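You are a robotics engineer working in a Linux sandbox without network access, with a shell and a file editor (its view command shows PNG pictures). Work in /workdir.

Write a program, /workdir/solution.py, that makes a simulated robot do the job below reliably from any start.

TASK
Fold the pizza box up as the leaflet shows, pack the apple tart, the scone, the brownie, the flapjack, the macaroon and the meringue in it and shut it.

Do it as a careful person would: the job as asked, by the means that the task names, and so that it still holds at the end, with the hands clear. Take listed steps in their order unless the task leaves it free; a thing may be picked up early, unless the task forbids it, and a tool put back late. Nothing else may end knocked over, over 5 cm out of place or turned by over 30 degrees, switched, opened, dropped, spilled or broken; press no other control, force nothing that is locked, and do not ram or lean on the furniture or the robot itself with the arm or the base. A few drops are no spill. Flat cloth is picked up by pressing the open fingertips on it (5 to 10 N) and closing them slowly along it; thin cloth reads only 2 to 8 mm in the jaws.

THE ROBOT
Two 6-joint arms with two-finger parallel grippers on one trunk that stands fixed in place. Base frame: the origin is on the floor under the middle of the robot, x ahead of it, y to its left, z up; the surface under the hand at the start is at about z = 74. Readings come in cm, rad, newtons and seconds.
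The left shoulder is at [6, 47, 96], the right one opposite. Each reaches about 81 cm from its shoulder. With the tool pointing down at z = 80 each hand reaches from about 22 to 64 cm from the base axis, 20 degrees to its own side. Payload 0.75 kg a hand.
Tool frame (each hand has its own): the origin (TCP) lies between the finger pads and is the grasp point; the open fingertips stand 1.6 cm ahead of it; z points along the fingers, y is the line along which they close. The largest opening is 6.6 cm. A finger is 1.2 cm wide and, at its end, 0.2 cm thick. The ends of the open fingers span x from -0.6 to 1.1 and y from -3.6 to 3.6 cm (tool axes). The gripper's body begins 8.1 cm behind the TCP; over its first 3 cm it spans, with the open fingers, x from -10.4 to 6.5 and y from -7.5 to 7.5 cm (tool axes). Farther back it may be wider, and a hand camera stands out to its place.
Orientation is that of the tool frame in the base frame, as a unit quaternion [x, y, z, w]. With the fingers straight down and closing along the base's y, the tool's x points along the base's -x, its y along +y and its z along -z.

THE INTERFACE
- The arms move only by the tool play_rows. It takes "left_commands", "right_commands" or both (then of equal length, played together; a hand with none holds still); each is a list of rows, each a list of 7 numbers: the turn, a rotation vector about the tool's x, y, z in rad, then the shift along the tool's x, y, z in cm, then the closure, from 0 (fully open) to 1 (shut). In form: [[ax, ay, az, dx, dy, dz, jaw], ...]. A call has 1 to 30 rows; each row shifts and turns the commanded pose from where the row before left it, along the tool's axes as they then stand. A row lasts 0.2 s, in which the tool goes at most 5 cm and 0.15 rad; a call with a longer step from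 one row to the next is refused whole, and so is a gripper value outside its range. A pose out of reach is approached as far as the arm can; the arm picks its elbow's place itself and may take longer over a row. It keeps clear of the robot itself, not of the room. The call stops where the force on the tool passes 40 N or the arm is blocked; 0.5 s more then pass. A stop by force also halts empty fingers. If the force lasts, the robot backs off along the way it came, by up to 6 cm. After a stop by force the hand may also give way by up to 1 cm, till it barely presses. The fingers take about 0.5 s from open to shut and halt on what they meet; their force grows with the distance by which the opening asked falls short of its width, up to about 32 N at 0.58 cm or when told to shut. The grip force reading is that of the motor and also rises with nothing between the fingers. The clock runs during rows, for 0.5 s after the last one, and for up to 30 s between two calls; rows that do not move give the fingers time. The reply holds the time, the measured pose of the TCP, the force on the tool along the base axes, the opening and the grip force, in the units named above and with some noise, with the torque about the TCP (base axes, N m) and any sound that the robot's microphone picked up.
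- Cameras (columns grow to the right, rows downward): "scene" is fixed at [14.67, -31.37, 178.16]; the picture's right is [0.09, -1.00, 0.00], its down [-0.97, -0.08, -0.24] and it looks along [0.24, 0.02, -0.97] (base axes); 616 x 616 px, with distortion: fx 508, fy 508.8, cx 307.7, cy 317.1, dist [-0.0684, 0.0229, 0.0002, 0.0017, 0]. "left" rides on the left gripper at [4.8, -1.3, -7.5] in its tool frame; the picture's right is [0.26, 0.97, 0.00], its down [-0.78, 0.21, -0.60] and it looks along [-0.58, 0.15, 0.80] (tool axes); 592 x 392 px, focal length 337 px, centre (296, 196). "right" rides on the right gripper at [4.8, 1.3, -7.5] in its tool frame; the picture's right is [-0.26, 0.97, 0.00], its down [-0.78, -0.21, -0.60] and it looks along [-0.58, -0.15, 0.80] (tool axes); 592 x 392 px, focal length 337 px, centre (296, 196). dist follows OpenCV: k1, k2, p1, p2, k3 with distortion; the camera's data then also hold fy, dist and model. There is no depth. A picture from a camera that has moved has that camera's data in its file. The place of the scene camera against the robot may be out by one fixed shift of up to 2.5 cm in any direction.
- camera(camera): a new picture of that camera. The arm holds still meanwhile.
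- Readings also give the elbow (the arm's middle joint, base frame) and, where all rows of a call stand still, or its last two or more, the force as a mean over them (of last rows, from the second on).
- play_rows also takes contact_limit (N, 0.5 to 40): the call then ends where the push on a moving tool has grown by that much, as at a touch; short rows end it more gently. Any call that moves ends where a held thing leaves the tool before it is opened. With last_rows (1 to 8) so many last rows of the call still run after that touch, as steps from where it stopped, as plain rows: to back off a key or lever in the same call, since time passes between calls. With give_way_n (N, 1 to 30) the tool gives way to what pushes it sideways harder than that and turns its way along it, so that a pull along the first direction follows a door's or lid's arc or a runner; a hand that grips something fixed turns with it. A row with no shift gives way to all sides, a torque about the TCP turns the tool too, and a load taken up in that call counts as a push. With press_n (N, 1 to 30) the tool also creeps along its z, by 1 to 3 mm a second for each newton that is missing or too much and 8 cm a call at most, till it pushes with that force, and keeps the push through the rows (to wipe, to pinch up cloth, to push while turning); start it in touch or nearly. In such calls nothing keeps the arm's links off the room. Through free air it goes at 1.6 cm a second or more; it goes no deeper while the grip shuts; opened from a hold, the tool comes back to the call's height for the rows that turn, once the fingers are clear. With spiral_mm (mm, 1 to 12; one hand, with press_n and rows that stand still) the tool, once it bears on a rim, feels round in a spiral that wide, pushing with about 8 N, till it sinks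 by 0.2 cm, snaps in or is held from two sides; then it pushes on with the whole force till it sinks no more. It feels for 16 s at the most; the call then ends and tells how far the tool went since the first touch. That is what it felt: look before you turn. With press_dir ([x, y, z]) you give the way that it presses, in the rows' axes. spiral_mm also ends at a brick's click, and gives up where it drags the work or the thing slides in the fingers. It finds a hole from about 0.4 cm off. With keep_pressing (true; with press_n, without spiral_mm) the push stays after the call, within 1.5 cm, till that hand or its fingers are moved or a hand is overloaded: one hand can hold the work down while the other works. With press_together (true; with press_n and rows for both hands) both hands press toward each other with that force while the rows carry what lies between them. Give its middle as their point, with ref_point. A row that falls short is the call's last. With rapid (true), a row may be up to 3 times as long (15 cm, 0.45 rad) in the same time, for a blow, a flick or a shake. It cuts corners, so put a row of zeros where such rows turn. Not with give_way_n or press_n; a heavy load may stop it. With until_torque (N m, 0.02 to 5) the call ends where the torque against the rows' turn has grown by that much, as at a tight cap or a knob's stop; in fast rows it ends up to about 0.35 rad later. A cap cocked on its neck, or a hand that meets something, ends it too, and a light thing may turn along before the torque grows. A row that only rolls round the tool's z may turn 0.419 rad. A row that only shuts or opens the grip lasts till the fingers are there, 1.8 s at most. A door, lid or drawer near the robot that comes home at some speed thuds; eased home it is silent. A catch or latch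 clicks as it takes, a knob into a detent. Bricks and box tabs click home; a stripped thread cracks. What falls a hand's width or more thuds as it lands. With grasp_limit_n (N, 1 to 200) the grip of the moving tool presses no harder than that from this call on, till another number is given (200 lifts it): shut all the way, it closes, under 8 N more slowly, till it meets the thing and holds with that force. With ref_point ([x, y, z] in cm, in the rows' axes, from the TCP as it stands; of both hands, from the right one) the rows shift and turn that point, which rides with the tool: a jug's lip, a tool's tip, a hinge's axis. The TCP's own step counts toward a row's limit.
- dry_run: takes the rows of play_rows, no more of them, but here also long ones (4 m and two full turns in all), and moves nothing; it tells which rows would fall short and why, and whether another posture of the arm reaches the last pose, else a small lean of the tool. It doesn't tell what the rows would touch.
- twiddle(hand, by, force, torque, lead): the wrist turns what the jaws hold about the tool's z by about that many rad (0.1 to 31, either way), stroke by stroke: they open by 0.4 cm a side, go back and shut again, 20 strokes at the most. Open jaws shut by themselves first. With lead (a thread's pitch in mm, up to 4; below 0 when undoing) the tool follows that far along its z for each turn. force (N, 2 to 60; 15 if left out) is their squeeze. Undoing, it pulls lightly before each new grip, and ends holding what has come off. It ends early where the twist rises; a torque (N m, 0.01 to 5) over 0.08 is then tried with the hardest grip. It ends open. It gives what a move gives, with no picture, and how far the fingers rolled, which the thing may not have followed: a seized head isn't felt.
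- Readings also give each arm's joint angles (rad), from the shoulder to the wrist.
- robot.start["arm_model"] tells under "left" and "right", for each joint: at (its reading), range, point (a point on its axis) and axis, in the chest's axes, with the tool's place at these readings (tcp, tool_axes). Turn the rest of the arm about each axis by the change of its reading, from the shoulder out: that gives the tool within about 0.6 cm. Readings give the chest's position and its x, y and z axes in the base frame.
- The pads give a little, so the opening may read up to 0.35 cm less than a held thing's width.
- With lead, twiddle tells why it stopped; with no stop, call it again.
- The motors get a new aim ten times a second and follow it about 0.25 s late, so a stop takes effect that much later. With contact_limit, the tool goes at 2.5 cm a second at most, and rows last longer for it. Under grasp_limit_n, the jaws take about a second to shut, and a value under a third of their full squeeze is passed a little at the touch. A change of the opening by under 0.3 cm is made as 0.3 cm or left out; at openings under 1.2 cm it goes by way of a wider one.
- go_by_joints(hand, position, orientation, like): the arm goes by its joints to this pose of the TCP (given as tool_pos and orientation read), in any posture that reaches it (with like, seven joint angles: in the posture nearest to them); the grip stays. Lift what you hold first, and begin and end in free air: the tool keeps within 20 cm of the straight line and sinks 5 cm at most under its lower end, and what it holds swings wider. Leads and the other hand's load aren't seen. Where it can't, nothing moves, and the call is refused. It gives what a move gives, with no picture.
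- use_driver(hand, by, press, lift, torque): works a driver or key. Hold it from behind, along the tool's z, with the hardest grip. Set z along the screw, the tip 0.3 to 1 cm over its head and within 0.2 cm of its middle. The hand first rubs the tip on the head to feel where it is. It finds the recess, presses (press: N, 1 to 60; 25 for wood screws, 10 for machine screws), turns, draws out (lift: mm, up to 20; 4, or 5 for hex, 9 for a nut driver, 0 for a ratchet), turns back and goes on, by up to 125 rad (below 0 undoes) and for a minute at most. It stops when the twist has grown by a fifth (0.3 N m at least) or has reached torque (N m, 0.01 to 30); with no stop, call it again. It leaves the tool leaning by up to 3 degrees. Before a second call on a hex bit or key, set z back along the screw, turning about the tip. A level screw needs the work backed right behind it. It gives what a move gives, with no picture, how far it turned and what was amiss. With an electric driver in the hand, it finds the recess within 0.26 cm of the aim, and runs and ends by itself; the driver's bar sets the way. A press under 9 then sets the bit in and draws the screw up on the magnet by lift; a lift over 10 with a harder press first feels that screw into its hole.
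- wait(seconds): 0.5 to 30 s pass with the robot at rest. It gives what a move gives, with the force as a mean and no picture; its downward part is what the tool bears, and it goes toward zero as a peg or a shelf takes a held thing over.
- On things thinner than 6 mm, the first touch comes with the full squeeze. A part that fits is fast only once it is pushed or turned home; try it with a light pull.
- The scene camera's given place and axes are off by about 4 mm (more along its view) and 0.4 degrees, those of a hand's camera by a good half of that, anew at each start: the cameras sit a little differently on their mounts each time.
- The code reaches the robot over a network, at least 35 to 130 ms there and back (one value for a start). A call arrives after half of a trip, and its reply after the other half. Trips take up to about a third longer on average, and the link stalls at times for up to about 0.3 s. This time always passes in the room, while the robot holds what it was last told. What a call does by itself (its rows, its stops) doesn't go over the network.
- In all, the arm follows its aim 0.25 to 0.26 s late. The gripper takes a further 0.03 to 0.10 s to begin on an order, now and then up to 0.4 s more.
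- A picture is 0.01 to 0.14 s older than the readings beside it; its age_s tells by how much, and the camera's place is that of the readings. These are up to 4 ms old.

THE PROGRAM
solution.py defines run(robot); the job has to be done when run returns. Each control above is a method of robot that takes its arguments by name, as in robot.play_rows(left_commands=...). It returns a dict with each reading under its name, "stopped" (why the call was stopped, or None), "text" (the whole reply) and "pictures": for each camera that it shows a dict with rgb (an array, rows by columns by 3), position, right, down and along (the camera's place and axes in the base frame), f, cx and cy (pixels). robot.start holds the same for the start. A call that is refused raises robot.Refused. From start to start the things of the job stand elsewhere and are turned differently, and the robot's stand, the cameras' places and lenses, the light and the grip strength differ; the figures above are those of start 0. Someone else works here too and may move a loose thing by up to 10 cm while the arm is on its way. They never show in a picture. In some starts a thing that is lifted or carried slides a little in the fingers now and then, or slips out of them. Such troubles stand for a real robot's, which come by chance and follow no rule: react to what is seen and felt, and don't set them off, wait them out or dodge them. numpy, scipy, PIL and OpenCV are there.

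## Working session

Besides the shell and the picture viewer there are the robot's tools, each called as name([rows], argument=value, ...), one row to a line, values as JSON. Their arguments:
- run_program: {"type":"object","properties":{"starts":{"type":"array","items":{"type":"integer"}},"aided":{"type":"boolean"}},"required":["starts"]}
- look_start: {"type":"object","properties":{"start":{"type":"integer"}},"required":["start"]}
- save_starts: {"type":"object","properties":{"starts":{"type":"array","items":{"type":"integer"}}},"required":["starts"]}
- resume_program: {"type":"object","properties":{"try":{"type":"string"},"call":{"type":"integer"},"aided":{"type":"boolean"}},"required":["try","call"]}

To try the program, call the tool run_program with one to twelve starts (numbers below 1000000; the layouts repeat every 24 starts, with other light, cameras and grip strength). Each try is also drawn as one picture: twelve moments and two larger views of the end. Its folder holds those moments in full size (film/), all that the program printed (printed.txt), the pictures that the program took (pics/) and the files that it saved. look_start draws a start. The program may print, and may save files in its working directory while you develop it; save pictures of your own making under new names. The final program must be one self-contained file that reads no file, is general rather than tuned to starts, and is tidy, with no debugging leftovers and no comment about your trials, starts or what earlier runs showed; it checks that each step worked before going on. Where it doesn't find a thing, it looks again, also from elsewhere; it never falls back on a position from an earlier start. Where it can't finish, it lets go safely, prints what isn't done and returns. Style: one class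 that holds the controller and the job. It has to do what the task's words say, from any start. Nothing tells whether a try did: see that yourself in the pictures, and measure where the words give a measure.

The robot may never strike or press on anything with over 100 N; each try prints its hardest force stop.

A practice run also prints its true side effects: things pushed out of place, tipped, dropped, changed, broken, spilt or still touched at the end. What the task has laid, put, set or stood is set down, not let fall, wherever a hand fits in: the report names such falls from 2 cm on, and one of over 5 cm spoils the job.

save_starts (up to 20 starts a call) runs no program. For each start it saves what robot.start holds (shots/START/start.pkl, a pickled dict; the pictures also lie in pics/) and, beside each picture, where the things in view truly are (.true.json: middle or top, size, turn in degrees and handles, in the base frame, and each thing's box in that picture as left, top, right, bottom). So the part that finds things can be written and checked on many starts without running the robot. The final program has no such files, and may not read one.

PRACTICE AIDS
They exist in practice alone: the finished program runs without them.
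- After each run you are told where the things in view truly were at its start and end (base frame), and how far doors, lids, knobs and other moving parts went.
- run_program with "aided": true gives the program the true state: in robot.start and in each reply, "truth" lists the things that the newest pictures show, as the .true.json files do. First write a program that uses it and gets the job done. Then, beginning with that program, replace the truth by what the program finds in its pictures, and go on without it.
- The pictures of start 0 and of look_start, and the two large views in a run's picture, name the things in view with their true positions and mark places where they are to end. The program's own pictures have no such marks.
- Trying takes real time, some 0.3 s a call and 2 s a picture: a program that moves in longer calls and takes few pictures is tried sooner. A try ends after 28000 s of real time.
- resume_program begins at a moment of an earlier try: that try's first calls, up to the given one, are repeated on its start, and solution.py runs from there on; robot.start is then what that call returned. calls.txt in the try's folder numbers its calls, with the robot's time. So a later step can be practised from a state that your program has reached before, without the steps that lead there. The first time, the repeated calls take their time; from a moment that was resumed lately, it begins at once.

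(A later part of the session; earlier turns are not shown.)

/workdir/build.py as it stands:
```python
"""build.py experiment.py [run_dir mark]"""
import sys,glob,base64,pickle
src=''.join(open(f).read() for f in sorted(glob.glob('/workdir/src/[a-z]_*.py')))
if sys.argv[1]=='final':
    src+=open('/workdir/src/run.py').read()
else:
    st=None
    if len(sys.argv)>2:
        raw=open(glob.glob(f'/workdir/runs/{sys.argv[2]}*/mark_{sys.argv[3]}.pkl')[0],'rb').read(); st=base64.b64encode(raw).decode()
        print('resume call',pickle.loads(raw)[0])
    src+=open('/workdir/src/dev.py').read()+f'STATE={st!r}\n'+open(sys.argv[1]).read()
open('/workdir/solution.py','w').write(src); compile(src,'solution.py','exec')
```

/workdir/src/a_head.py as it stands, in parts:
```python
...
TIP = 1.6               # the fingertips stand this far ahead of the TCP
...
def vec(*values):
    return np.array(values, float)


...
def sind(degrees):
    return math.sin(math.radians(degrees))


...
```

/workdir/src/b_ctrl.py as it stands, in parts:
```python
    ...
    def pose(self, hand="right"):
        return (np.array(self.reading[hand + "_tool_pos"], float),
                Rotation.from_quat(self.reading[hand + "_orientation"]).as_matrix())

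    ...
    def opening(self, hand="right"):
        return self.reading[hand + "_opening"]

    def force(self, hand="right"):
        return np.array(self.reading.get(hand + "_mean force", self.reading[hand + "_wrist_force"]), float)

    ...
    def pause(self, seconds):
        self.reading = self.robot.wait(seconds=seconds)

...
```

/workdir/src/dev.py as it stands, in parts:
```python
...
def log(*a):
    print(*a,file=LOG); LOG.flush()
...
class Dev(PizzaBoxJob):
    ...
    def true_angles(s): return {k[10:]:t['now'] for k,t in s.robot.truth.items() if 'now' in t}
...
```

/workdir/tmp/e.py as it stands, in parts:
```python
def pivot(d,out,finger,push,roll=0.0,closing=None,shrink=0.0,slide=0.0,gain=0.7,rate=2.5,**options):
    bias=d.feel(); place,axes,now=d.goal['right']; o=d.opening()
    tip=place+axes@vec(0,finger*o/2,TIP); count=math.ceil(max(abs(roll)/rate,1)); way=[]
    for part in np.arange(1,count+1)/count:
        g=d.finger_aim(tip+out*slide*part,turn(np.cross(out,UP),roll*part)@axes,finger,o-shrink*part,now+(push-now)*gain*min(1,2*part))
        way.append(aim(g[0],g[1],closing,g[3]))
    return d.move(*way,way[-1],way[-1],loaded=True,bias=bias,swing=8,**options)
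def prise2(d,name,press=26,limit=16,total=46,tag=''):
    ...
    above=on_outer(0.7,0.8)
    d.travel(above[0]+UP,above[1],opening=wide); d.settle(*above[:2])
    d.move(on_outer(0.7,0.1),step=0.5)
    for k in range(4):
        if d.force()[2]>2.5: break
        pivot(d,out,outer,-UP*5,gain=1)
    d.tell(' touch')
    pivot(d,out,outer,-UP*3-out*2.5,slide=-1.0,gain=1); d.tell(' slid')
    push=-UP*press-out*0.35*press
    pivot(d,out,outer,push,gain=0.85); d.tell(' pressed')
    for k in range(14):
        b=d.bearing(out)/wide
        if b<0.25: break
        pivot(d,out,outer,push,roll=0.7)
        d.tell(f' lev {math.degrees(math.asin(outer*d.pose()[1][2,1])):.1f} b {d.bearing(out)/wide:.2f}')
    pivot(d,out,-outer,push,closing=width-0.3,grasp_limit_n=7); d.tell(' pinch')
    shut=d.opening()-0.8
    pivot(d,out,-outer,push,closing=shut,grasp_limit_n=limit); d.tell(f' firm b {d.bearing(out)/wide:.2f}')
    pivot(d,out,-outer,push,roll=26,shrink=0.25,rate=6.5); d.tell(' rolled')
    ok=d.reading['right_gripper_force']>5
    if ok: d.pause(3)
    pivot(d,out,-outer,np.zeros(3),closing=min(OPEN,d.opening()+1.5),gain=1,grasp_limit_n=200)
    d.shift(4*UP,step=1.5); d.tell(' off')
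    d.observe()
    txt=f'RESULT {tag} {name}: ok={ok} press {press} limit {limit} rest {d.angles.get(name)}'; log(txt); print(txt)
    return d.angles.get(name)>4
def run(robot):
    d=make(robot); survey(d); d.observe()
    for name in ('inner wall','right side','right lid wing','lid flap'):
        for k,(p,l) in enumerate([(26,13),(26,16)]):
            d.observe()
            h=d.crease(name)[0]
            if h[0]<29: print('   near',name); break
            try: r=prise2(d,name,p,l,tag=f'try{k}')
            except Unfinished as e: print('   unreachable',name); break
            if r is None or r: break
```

View /workdir/tmp/v.png

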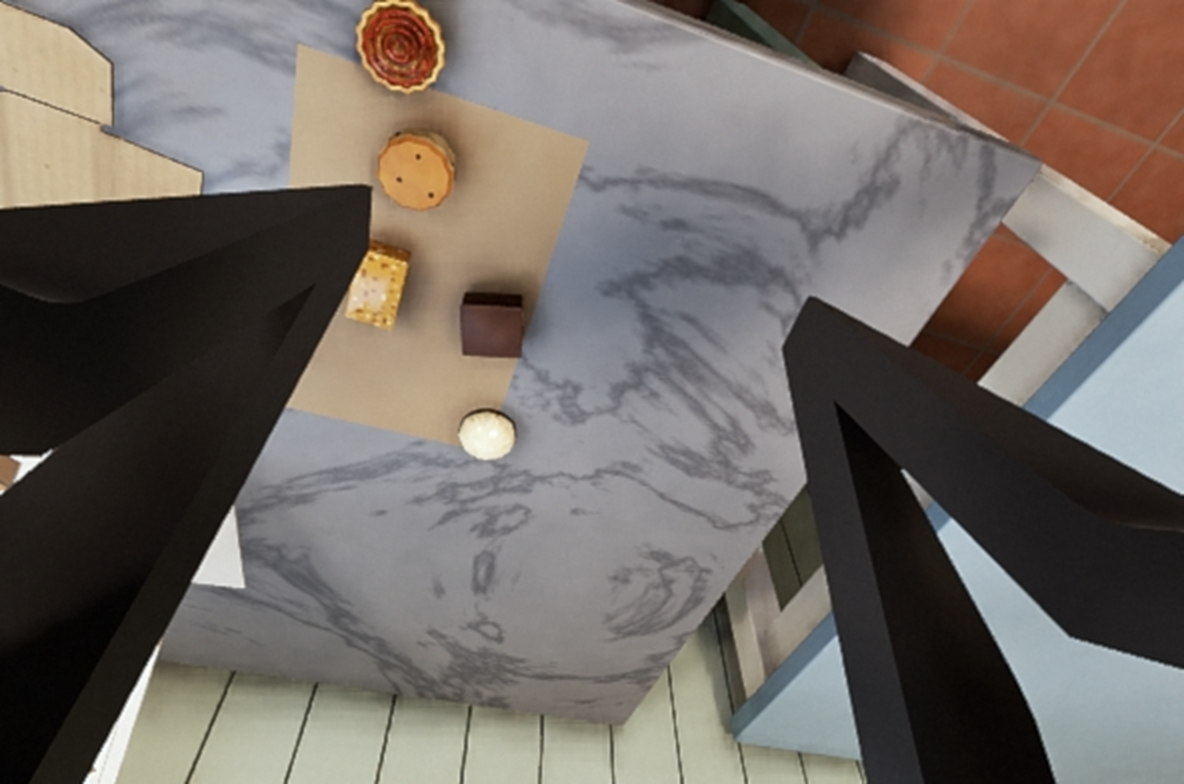

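```bash
cd /workdir; python3 - <<'EOF'
s=open('tmp/e.py').read()
a=s.index("    pivot(d,out,-outer,push,roll=26"); b=s.index("    ok=d.reading")
s=s[:a]+"""    def slip(tag):
        p,R=d.pose(); o=d.opening(); z=(p+R@vec(0,outer*o/2,TIP))[2]-74; zi=(p+R@vec(0,-outer*o/2,TIP))[2]-74; a=d.true_angles()[name]
        log(f'   {tag} phi {a:.1f} theta {math.degrees(math.asin(outer*R[2,1])):.1f} z {z:.2f} zi {zi:.2f} slip {z-zi+0.3-width*sind(a):.2f} op {o:.2f}/{d.reading["right_gripper_force"]:.0f} F {np.round(d.force())} M {d.reading["right_moment"]}')
    slip('')
    for k in range(12):
        pivot(d,out,-outer,push,roll=1.5); slip('')
        if d.reading['right_gripper_force']<3: break
        if k==3: d.pause(5); slip('paused')
        if d.true_angles()[name]>15.5: break
"""+s[b:]
s=s.replace("[(26,13),(26,16)]","[(26,7),(26,13),(29,20)]").replace("('inner wall','right side','right lid wing','lid flap')","('right side','right lid wing')").replace("0.35*press","0.42*press").replace("    if ok: d.pause(3)\n","")
open('tmp/e.py','w').write(s)
EOF
python3 build.py tmp/e.py
```

```text
(no output)
```

run_program(starts=[16], aided=true)

```text
start 16: the program ran to its end; ended at 237 s after 163 calls; force stops 1, the hardest at 52 N; side effects: none; picture: runs/029_start16/film.png
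truly, at the start (base frame, cm): pizza box middle [51.8, -34.3, 74.1], turned 176.0 degrees; apple tart middle [33.5, -2.8, 74.9], turned -94.0 degrees; pizza box inside top [51.8, -34.4, 74.3], turned 176.0 degrees; scone middle [39.8, -0.9, 75.2], turned -86.0 degrees; brownie middle [48.9, 5.7, 75.0], turned -76.0 degrees; flapjack middle [48.2, -2.0, 74.9], turned -3.0 degrees; macaroon middle [59.1, 7.7, 75.2], turned -111.0 degrees; meringue middle [54.9, -8.5, 75.2], turned -60.0 degrees; pizza box right front ear middle [40.7, -20.6, 74.1], turned to -0.0 degrees (shut 90.0, open 0.0); pizza box right side middle [39.7, -33.4, 74.1], turned to 0.0 degrees (shut 90.0, open 0.0); pizza box wall top middle [53.0, -18.8, 74.1], turned to -0.0 degrees (shut 90.0, open 0.0); pizza box inner wall middle [53.2, -16.0, 74.1], turned to 0.0 degrees (shut 90.0, open 0.0); pizza box front wall middle [52.8, -21.6, 74.1], turned to -0.0 degrees (shut 90.0, open 0.0); pizza box right back ear middle [38.8, -45.9, 74.1], turned to 0.0 degrees (shut 90.0, open 0.0)
truly, at the end (base frame, cm): pizza box middle [53.2, -34.2, 74.2], turned 179.0 degrees; apple tart middle [33.5, -2.8, 74.9], turned -94.0 degrees; scone middle [39.8, -0.9, 75.2], turned -86.0 degrees; brownie middle [48.9, 5.7, 75.0], turned -76.0 degrees; flapjack middle [48.2, -2.0, 74.9], turned -3.0 degrees; macaroon middle [59.1, 7.7, 75.2], turned -111.0 degrees; meringue middle [54.9, -8.5, 75.2], turned -60.0 degrees; pizza box right lid wing middle [41.4, -59.1, 74.2], turned to 1.7 degrees (shut 90.0, open 0.0); pizza box lid middle [52.5, -59.0, 74.1], turned to 0.0 degrees (shut 90.0, open 0.0); pizza box right back ear middle [40.7, -46.6, 74.2], turned to 0.5 degrees (shut 90.0, open 0.0);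 pizza box lid flap middle [52.3, -70.7, 74.2], turned to 0.1 degrees (shut 90.0, open 0.0); pizza box back wall middle [52.8, -46.9, 74.2], turned to -0.0 degrees (shut 90.0, open 0.0); pizza box left lid wing middle [63.7, -59.7, 74.2], turned to 0.0 degrees (shut 90.0, open 0.0); pizza box left back ear middle [65.0, -47.1, 74.2], turned to 0.0 degrees (shut 90.0, open 0.0); pizza box right side middle [41.0, -33.9, 74.2], turned to 1.0 degrees (shut 90.0, open 0.0); pizza box left side middle [65.3, -34.5, 74.2], turned to 0.0 degrees (shut 90.0, open 0.0)
truly, parts that move: pizza box right front ear turns from 90 (shut) to 0 (open) degrees: -0 at the start, -0 to 0.4 on the way, 0.4 at the end; pizza box right side turns from 90 (shut) to 0 (open) degrees: 0 at the start, -0.1 to 16.3 on the way, 1 at the end; pizza box wall top turns from 90 (shut) to 0 (open) degrees: -0 at the start, -0 to -0 on the way, -0 at the end; pizza box inner wall turns from 90 (shut) to 0 (open) degrees: 0 at the start, 0 to 0 on the way, -0 at the end; pizza box front wall turns from 90 (shut) to 0 (open) degrees: -0 at the start, -0 to -0 on the way, 0 at the end; pizza box right back ear turns from 90 (shut) to 0 (open) degrees: 0 at the start, 0 to 0.5 on the way, 0.5 at the end; pizza box right lid wing turns from 90 (shut) to 0 (open) degrees: 0 at the start, 0 to 17.1 on the way, 1.7 at the end; pizza box lid flap turns from 90 (shut) to 0 (open) degrees: 0 at the start, 0 to 0.1 on the way, 0.1 at the end
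RESULT try0 right side: ok=False press 26 limit 7 rest 0.0
RESULT try1 right side: ok=False press 26 limit 13 rest 0.0
RESULT try2 right side: ok=True press 29 limit 20 rest 1.0
RESULT try0 right lid wing: ok=False press 26 limit 7 rest 0.3
RESULT try1 right lid wing: ok=False press 26 limit 13 rest 0.3
RESULT try2 right lid wing: ok=True press 29 limit 20 rest 1.7
```

```bash
cd /workdir; cut -c1-150 runs/029*/log.txt | grep -E "phi|RESULT|STOP" | cut -c4-
```

```text
 phi -0.0 theta 0.7 z 0.33 zi 0.25 slip 0.37 op 6.20/9 F [-9.  2. 24.] M [-0.1, 0.29, -0.13]
 phi 0.0 theta 1.3 z 0.38 zi 0.26 slip 0.43 op 5.38/0 F [-8.  1. 21.] M [-0.18, -0.52, -0.02]
ULT try0 right side: ok=False press 26 limit 7 rest 0.0
 phi -0.0 theta 0.6 z 0.30 zi 0.24 slip 0.35 op 5.51/7 F [-9.  1. 24.] M [-0.02, 0.5, -0.07]
 phi 0.0 theta 1.8 z 0.43 zi 0.27 slip 0.46 op 5.12/0 F [-10.   0.  23.] M [-0.21, -0.53, -0.06]
ULT try1 right side: ok=False press 26 limit 13 rest 0.0
 phi 0.3 theta -1.3 z 0.08 zi 0.22 slip 0.13 op 6.17/19 F [-12.  -0.  29.] M [-0.31, -0.83, -0.15]
 phi 1.9 theta 0.0 z 0.23 zi 0.23 slip 0.13 op 6.17/19 F [-11.   1.  26.] M [-0.28, -0.75, -0.12]
 phi 3.7 theta 1.5 z 0.41 zi 0.25 slip 0.14 op 6.17/19 F [-12.   0.  29.] M [-0.33, -0.86, -0.04]
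 phi 5.7 theta 3.2 z 0.58 zi 0.24 slip 0.14 op 6.17/19 F [-12.   0.  28.] M [-0.34, -0.87, -0.05]
 phi 7.2 theta 4.2 z 0.70 zi 0.25 slip 0.12 op 6.14/18 F [-12.   1.  28.] M [-0.33, -0.91, -0.03]
paused phi 7.2 theta 4.3 z 0.70 zi 0.24 slip 0.13 op 6.14/18 F [-12.   1.  30.] M [-0.34, -0.93, -0.02]
 phi 9.1 theta 5.8 z 0.88 zi 0.26 slip 0.13 op 6.14/18 F [-11.   1.  27.] M [-0.31, -0.9, -0.03]
 phi 11.0 theta 7.3 z 1.05 zi 0.27 slip 0.12 op 6.11/18 F [-12.   0.  29.] M [-0.36, -0.88, -0.03]
 phi 12.7 theta 8.7 z 1.20 zi 0.28 slip 0.12 op 6.11/18 F [-13.   0.  30.] M [-0.34, -0.91, 0.02]
 phi 14.8 theta 10.5 z 1.40 zi 0.30 slip 0.13 op 6.07/17 F [-12.   1.  29.] M [-0.3, -0.74, 0.0]
 phi 16.3 theta 11.8 z 1.56 zi 0.32 slip 0.14 op 6.07/16 F [-13.   1.  29.] M [-0.33, -0.87, -0.03]
ULT try2 right side: ok=True press 29 limit 20 rest 1.0
 phi 0.2 theta -0.9 z 0.06 zi 0.16 slip 0.19 op 6.07/8 F [-11.  -0.  28.] M [-0.31, -0.18, -0.02]
 phi 2.0 theta 0.3 z 0.24 zi 0.20 slip 0.19 op 6.07/8 F [-12.   2.  25.] M [-0.37, -0.76, -0.06]
 phi 4.4 theta 1.9 z 0.41 zi 0.21 slip 0.19 op 6.07/8 F [-11.   1.  25.] M [-0.4, -0.84, -0.03]
 phi 6.3 theta 3.3 z 0.60 zi 0.25 slip 0.21 op 6.04/8 F [-11.  -0.  25.] M [-0.38, -0.87, -0.05]
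 phi 8.2 theta 4.7 z 0.74 zi 0.25 slip 0.22 op 6.04/8 F [-11.   0.  26.] M [-0.33, -0.86, -0.02]
paused phi 8.3 theta 4.8 z 0.75 zi 0.24 slip 0.23 op 6.04/8 F [-11.   0.  26.] M [-0.37, -0.9, -0.05]
 phi 9.8 theta 6.1 z 0.89 zi 0.25 slip 0.26 op 6.01/7 F [-11.   1.  26.] M [-0.33, -0.86, -0.05]
 phi 0.3 theta 7.1 z 0.96 zi 0.31 slip 0.93 op 5.31/0 F [-5. -2. 23.] M [-0.29, -0.6, -0.07]
ULT try0 right lid wing: ok=False press 26 limit 7 rest 0.3
 phi 0.6 theta -0.8 z 0.09 zi 0.17 slip 0.17 op 6.04/12 F [-11.   1.  28.] M [-0.41, -0.84, -0.04]
 phi 2.3 theta 0.4 z 0.23 zi 0.19 slip 0.18 op 6.04/12 F [-10.   1.  23.] M [-0.31, -0.76, -0.04]
 phi 4.6 theta 1.9 z 0.42 zi 0.22 slip 0.18 op 6.01/11 F [-11.   0.  25.] M [-0.38, -0.77, -0.02]
 phi 6.6 theta 3.3 z 0.59 zi 0.24 slip 0.19 op 6.01/10 F [-11.  -0.  25.] M [-0.35, -0.81, -0.03]
 phi 8.7 theta 4.9 z 0.76 zi 0.25 slip 0.20 op 6.01/11 F [-11.   1.  26.] M [-0.34, -0.85, -0.03]
paused phi 8.8 theta 4.9 z 0.75 zi 0.24 slip 0.20 op 6.01/11 F [-12.   1.  27.] M [-0.38, -0.93, 0.0]
 phi 10.9 theta 6.2 z 0.90 zi 0.26 slip 0.18 op 5.97/11 F [-11.   0.  26.] M [-0.39, -0.94, -0.01]
 phi 12.8 theta 7.5 z 1.07 zi 0.28 slip 0.20 op 5.97/11 F [-11.   1.  26.] M [-0.34, -0.93, -0.07]
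 phi 15.0 theta 9.2 z 1.24 zi 0.30 slip 0.21 op 5.94/11 F [-11.   0.  27.] M [-0.3, -0.98, 0.04]
 phi 0.1 theta 10.3 z 1.29 zi 0.32 slip 1.27 op 5.45/0 F [-7. -0. 24.] M [-0.25, -0.59, -0.06]
ULT try1 right lid wing: ok=False press 26 limit 13 rest 0.3
 phi 0.5 theta -0.2 z 0.17 zi 0.20 slip 0.24 op 6.01/17 F [-13.  -0.  29.] M [-0.12, -0.87, 0.23]
 phi 2.3 theta 1.0 z 0.33 zi 0.23 slip 0.24 op 6.01/17 F [-11.  -0.  26.] M [-0.12, -0.83, 0.27]
 phi 4.4 theta 2.4 z 0.48 zi 0.23 slip 0.25 op 6.01/17 F [-12.   1.  29.] M [-0.13, -0.91, 0.22]
 phi 6.5 theta 3.8 z 0.66 zi 0.26 slip 0.25 op 6.01/17 F [-13.   0.  29.] M [-0.09, -0.9, 0.19]
 phi 8.9 theta 5.4 z 0.85 zi 0.29 slip 0.25 op 5.97/16 F [-14.   1.  30.] M [-0.12, -0.92, 0.23]
paused phi 9.0 theta 5.7 z 0.87 zi 0.28 slip 0.26 op 5.97/17 F [-14.   0.  31.] M [-0.09, -0.98, 0.24]
 phi 11.2 theta 7.0 z 1.01 zi 0.28 slip 0.25 op 5.94/15 F [-13.   1.  31.] M [-0.06, -0.97, 0.22]
 phi 13.4 theta 8.9 z 1.19 zi 0.32 slip 0.25 op 5.68/14 F [-13.   1.  31.] M [-0.08, -0.94, 0.14]
 phi 15.0 theta 10.0 z 1.32 zi 0.34 slip 0.25 op 5.64/14 F [-14.   1.  30.] M [-0.1, -0.92, 0.18]
 phi 17.1 theta 11.6 z 1.49 zi 0.36 slip 0.26 op 5.64/14 F [-12.   0.  30.] M [-0.15, -0.92, 0.16]
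162] STOP row 2: the force on the tool passed its limit at 52 N (the readings ar
ULT try2 right lid wing: ok=True press 29 limit 20 rest 1.7
```

```bash
cd /workdir; ls; ls src tmp dev; wc -l src/*; cat build.py
```

```text
build.py
dev
pics
runs
shots
solution.py
src
start0
tmp
dev:
kin.py
lib0.py
lib1.py
mont.py
vis0.py

src:
a_head.py
b_ctrl.py
c_job.py
dev.py

tmp:
H.py
L.py
a.png
e.py
id.py
leaf.png
m0.png
m1.png
m2.png
m3.png
t.py
v.png
  132 src/a_head.py
  130 src/b_ctrl.py
  220 src/c_job.py
   63 src/dev.py
  545 total
"""build.py experiment.py [run_dir mark]"""
import sys,glob,base64,pickle
src=''.join(open(f).read() for f in sorted(glob.glob('/workdir/src/[a-z]_*.py')))
if sys.argv[1]=='final':
    src+=open('/workdir/src/run.py').read()
else:
    st=None
    if len(sys.argv)>2:
        raw=open(glob.glob(f'/workdir/runs/{sys.argv[2]}*/mark_{sys.argv[3]}.pkl')[0],'rb').read(); st=base64.b64encode(raw).decode()
        print('resume call',pickle.loads(raw)[0])
    src+=open('/workdir/src/dev.py').read()+f'STATE={st!r}\n'+open(sys.argv[1]).read()
open('/workdir/solution.py','w').write(src); compile(src,'solution.py','exec')
```

```bash
cd /workdir; cat src/a_head.py src/b_ctrl.py
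```

```text
"""Folds a pizza box from its flat blank, packs six pastries in it and shuts it."""
import math

import cv2
import numpy as np
from scipy import ndimage
from scipy.spatial.transform import Rotation

TABLE = 74.0
CARD = 0.3
OPEN = 6.6              # widest opening of the jaws
TIP = 1.6               # the fingertips stand this far ahead of the TCP
X, Y, UP = np.eye(3)
DOWN = np.diag([-1.0, 1.0, -1.0])

FLAPS = {"right side": (9.65, 0, 0, 5.0), "left side": (-9.65, 0, 180, 5.0),
         "right lid wing": (9.24, 26.5, 0, 4.0), "left lid wing": (-9.24, 26.5, 180, 4.0),
         "lid flap": (0, 34.6, 90, 4.0), "inner wall": (0, -15.17, -90, 5.55)}

UPPER_ARM, FOREARM, HAND, ELBOW_OFFSET = 30.594, 30.0, 19.97, 0.1974
JOINT_RANGE = np.array([[-3.054, 3.054], [-1.815, 1.222], [0.035, 3.107],
                        [-3.054, 3.054], [-1.833, 2.199], [-3.054, 3.054]])
JOINT_LAG = np.array([1.5, 11.0, 7.0, 3.0, 3.0, 3.5]) * 1e-3    # rad by which friction holds each joint back
JOINT_GIVE = np.array([11.0, 3.2, 5.2, 12.0, 5.5, 15.0]) * 1e-3  # rad by which each yields to 1 N m
FLANGE = np.array([[0.0, 0, 1], [0, 1, 0], [-1, 0, 0]])


def vec(*values):
    return np.array(values, float)


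def unit(v):
    return v / np.linalg.norm(v)


def sind(degrees):
    return math.sin(math.radians(degrees))


def cosd(degrees):
    return math.cos(math.radians(degrees))


def spin(rotation_vector):
    return cv2.Rodrigues(np.asarray(rotation_vector, float))[0]


def turn(axis, degrees):
    return spin(axis * math.radians(degrees))


def rotvec(matrix):
    return Rotation.from_matrix(matrix).as_rotvec()


def wrap(degrees, period=360):
    return (degrees + period / 2) % period - period / 2


def heading(v):
    return math.degrees(math.atan2(v[1], v[0]))


def mirror(hand):
    return 1 if hand == "right" else -1


def shoulder(hand):
    return vec(6, -47 * mirror(hand), 96)


def forward_kinematics(q, hand):
    m, pitch = mirror(hand), q[1] + q[2] - math.pi / 2
    waist = spin(UP * m * q[0])
    wrist = shoulder(hand) + waist @ vec(UPPER_ARM * math.sin(q[1] + ELBOW_OFFSET) + FOREARM * math.cos(pitch), 0,
                                         UPPER_ARM * math.cos(q[1] + ELBOW_OFFSET) - FOREARM * math.sin(pitch))
    axes = waist @ spin(Y * pitch) @ spin(X * m * q[3]) @ spin(Y * q[4]) @ spin(X * m * q[5]) @ FLANGE
    return wrist + HAND * axes[:, 2], axes


def inverse_kinematics(place, axes, hand, near=None):
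    """Joint angles for a tool pose, nearest to `near`; None where the wrist is out of reach."""
    m, wrist = mirror(hand), place - HAND * axes[:, 2] - shoulder(hand)
    waist, radius, span = math.atan2(wrist[1], wrist[0]), math.hypot(*wrist[:2]), np.linalg.norm(wrist)
    if not 2 < span < UPPER_ARM + FOREARM - 1e-3:
        return None
    lean = math.atan2(radius, wrist[2]) - math.acos((UPPER_ARM ** 2 + span ** 2 - FOREARM ** 2) / (2 * UPPER_ARM * span))
    pitch = math.atan2(UPPER_ARM * math.cos(lean) - wrist[2], radius - UPPER_ARM * math.sin(lean))
    rest = (spin(UP * waist) @ spin(Y * pitch)).T @ axes @ FLANGE.T
    q = vec(m * waist, lean - ELBOW_OFFSET, pitch - lean + ELBOW_OFFSET + math.pi / 2,
            m * math.atan2(rest[1, 0], -rest[2, 0]), math.acos(np.clip(rest[0, 0], -1, 1)),
            m * math.atan2(rest[0, 1], rest[0, 2]))
    if near is None:
        return q
    postures = [q, q * vec(1, 1, 1, 1, -1, 1) + vec(0, 0, 0, math.pi, 0, math.pi)]
    for posture in postures:
        posture[[3, 5]] += 2 * math.pi * np.round((near - posture)[[3, 5]] / (2 * math.pi))
    return min(postures, key=lambda posture: np.abs(posture - near).sum())


def joint_margin(q):
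    return -1.0 if q is None else float(np.minimum(q - JOINT_RANGE[:, 0], JOINT_RANGE[:, 1] - q).min())


def gravity_sag(q):
    """How far the shoulder and the elbow come to rest below their command."""
    pitch = q[1] + q[2] - math.pi / 2
    from_elbow = FOREARM * math.cos(pitch) + 10 * math.cos(pitch + q[4])
    return vec(0, 4.5e-4 * (UPPER_ARM * math.sin(q[1] + ELBOW_OFFSET) + from_elbow), 2e-4 * from_elbow, 0, 0, 0)


def joint_strain(q, hand, push):
    """How far the joints yield when the fingertips push with this force (N)."""
    def work(angles):
        place, axes = forward_kinematics(angles, hand)
        return (place + TIP * axes[:, 2]) @ push / 100

    if not push.any():
        return np.zeros(6)
    return JOINT_GIVE * vec(*((work(q + 1e-4 * one) - work(q)) / 1e-4 for one in np.eye(6)))


def aim(place, axes, opening=None, push=0.0):
    """A waypoint: the pose of the TCP, the opening (None keeps it) and the fingertips' push (a number: downward)."""
    return place, axes, opening, -UP * push if np.isscalar(push) else push


class Unfinished(Exception):
    """A step of the job could not be done."""


class PizzaBoxJob:

    # ---------------------------------------------------------------- the arms

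    def start_arms(self):
        self.reading = self.robot.start
        self.closure = {"left": 0.0, "right": 0.0}
        self.drag = {hand: np.zeros(6) for hand in self.closure}     # which way each joint last moved
        self.goal, self.command, self.was = {}, {}, {hand: self.joints(hand) for hand in self.closure}
        for hand in self.closure:
            self.rebase(hand)

    def pose(self, hand="right"):
        return (np.array(self.reading[hand + "_tool_pos"], float),
                Rotation.from_quat(self.reading[hand + "_orientation"]).as_matrix())

    def joints(self, hand="right"):
        return np.delete(np.array(self.reading[hand + "_joint angles"], float), 2)

    def opening(self, hand="right"):
        return self.reading[hand + "_opening"]

    def force(self, hand="right"):
        return np.array(self.reading.get(hand + "_mean force", self.reading[hand + "_wrist_force"]), float)

    def solve(self, place, axes, hand, near=None):
        q = inverse_kinematics(place, axes, hand, near)
        if q is None:
            raise Unfinished("a place is out of the arm's reach")
        return q

    def command_for(self, q, hand):
        """The pose to command so that the soft joints come to rest at q."""
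        return forward_kinematics(q - gravity_sag(q) + JOINT_LAG * self.drag[hand], hand)

    def rebase(self, hand):
        """Takes a free hand's measured pose as the start of its next move."""
        q = self.joints(hand)
        exact = inverse_kinematics(*self.pose(hand), hand, q)
        q = q if exact is None else exact
        told = inverse_kinematics(*self.command[hand], hand, q) if hand in self.command else None
        if told is not None:
            stood = np.abs(q - self.was[hand]) < 0.006
            self.drag[hand] = np.where(stood, np.clip((told + gravity_sag(q) - q) / JOINT_LAG, -1, 1), self.drag[hand])
        self.goal[hand] = (*self.pose(hand), np.zeros(3))
        self.command[hand] = self.command_for(q, hand)

    def feel(self, hand="right"):
        """Takes a pressing hand's measured pose and push as the start of its next move.

        Returns by how much the joints' command lies beyond what these two explain."""
        q, push = self.solve(*self.pose(hand), hand, self.joints(hand)), -self.force(hand)
        self.goal[hand] = (*self.pose(hand), push)
        return self.solve(*self.command[hand], hand, q) - q - joint_strain(q, hand, push)

    def move(self, *waypoints, hand="right", step=3.0, swing=6.5, loaded=False, bias=None, **options):
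        """Goes through the waypoints by at most step cm and swing degrees a row; tells whether nothing stopped it.

        A loaded hand goes on from where it was told to be, a free one from where it is."""
        if not loaded:
            self.rebase(hand)
        (place, axes, push), sent, closure = self.goal[hand], self.command[hand], self.closure[hand]
        self.was[hand] = self.joints(hand)
        q = self.solve(place, axes, hand, self.was[hand])
        strained = q + joint_strain(q, hand, push)
        rows, states = [], []
        for to_place, to_axes, opening, to_push in waypoints:
            to_closure = closure if opening is None else float(np.clip(1 - opening / OPEN, 0, 1))
            twist = rotvec(axes.T @ to_axes)
            count = math.ceil(max(np.linalg.norm(to_place - place) / step, math.degrees(np.linalg.norm(twist)) / swing,
                                  np.linalg.norm(to_push - push) / 8, 0.5) - 1e-6)
            for part in np.arange(1, count + 1) / count:
                goal = place + (to_place - place) * part, axes @ spin(twist * part), push + (to_push - push) * part
                q, before = self.solve(*goal[:2], hand, q), strained
                strained = q + joint_strain(q, hand, goal[2])
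                self.drag[hand] = np.clip(self.drag[hand] + (strained - before) / 0.003, -1, 1)
                command = self.command_for(strained, hand) if bias is None else forward_kinematics(strained + bias, hand)
                jaw = closure + (to_closure - closure) * part
                roll, way = rotvec(sent[1].T @ command[1]), command[0] - sent[0]
                pieces = math.ceil(max(np.linalg.norm(roll) / 0.148, np.linalg.norm(way) / 4.9, 1))
                for _ in range(pieces):
                    rows.append([float(v) for v in (*(roll / pieces), *(sent[1].T @ way / pieces), jaw)])
                    sent = sent[0] + way / pieces, sent[1] @ spin(roll / pieces)
                    states.append((goal, sent, jaw, self.drag[hand]))
            place, axes, push, closure = to_place, to_axes, to_push, to_closure
        for first in range(0, len(rows), 30):
            batch = rows[first:first + 30]
            self.reading = self.robot.play_rows(**{hand + "_commands": batch}, **options)
            self.goal[hand], self.command[hand], self.closure[hand], self.drag[hand] = states[first + len(batch) - 1]
            if self.reading["stopped"] or "out of reach" in self.reading["text"]:
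                self.goal[hand], self.command[hand] = (*self.pose(hand), np.zeros(3)), self.pose(hand)
                self.drag[hand] = np.clip(gravity_sag(self.joints(hand)) / JOINT_LAG, -1, 1)
                if self.closure[hand] < 1:
                    self.closure[hand] = float(np.clip(1 - self.opening(hand) / OPEN, 0, 1))
                return False
        return True

    def settle(self, place, axes, hand="right", opening=None, within=0.15, **options):
        """Goes to a pose in free air and corrects what the joints fall short by."""
        for _ in range(3):
            self.move(aim(place, axes, opening), hand=hand, **options)
            now, now_axes = self.pose(hand)
            tips = now + TIP * now_axes[:, 2] - place - TIP * axes[:, 2]
            if np.linalg.norm(tips) < within and np.linalg.norm(rotvec(now_axes.T @ axes)) < 0.015:
                return

    def shift(self, by, hand="right", opening=None, **options):
        place, axes = self.goal[hand][:2] if options.get("loaded") else self.pose(hand)
        return self.move(aim(place + by, axes, opening), hand=hand, **options)

    def grip(self, opening, hand="right", **options):
        place, axes, push = self.goal[hand]
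        return self.move(aim(place, axes, opening, push), hand=hand, loaded=True, **options)

    def pause(self, seconds):
        self.reading = self.robot.wait(seconds=seconds)

    def travel(self, place, axes, hand="right", opening=None, floor=9.5):
        """Goes to a pose through the air, by the joints, with the TCP at least floor cm over the table."""
        now, now_axes = self.pose(hand)
        start, end = (vec(*p[:2], max(p[2], TABLE + floor)) for p in (now, place))
        first, last = self.solve(start, now_axes, hand, self.joints(hand)), self.solve(end, axes, hand)
        way = [aim(start, now_axes)] if start[2] > now[2] + 0.1 else []
        count = math.ceil(max(np.abs(last - first).max() / 0.11, np.linalg.norm(end - start) / 3.5, 1))
        for part in np.arange(1, count + 1) / count:
            on_way, way_axes = forward_kinematics(first + (last - first) * part, hand)
            on_way[2] = max(on_way[2], TABLE + floor)
            way.append(aim(on_way, way_axes, opening))
        if end[2] > place[2]:
            way.append(aim(place, axes, opening))
        return self.move(*way, hand=hand, step=4.0, swing=7.5)
```

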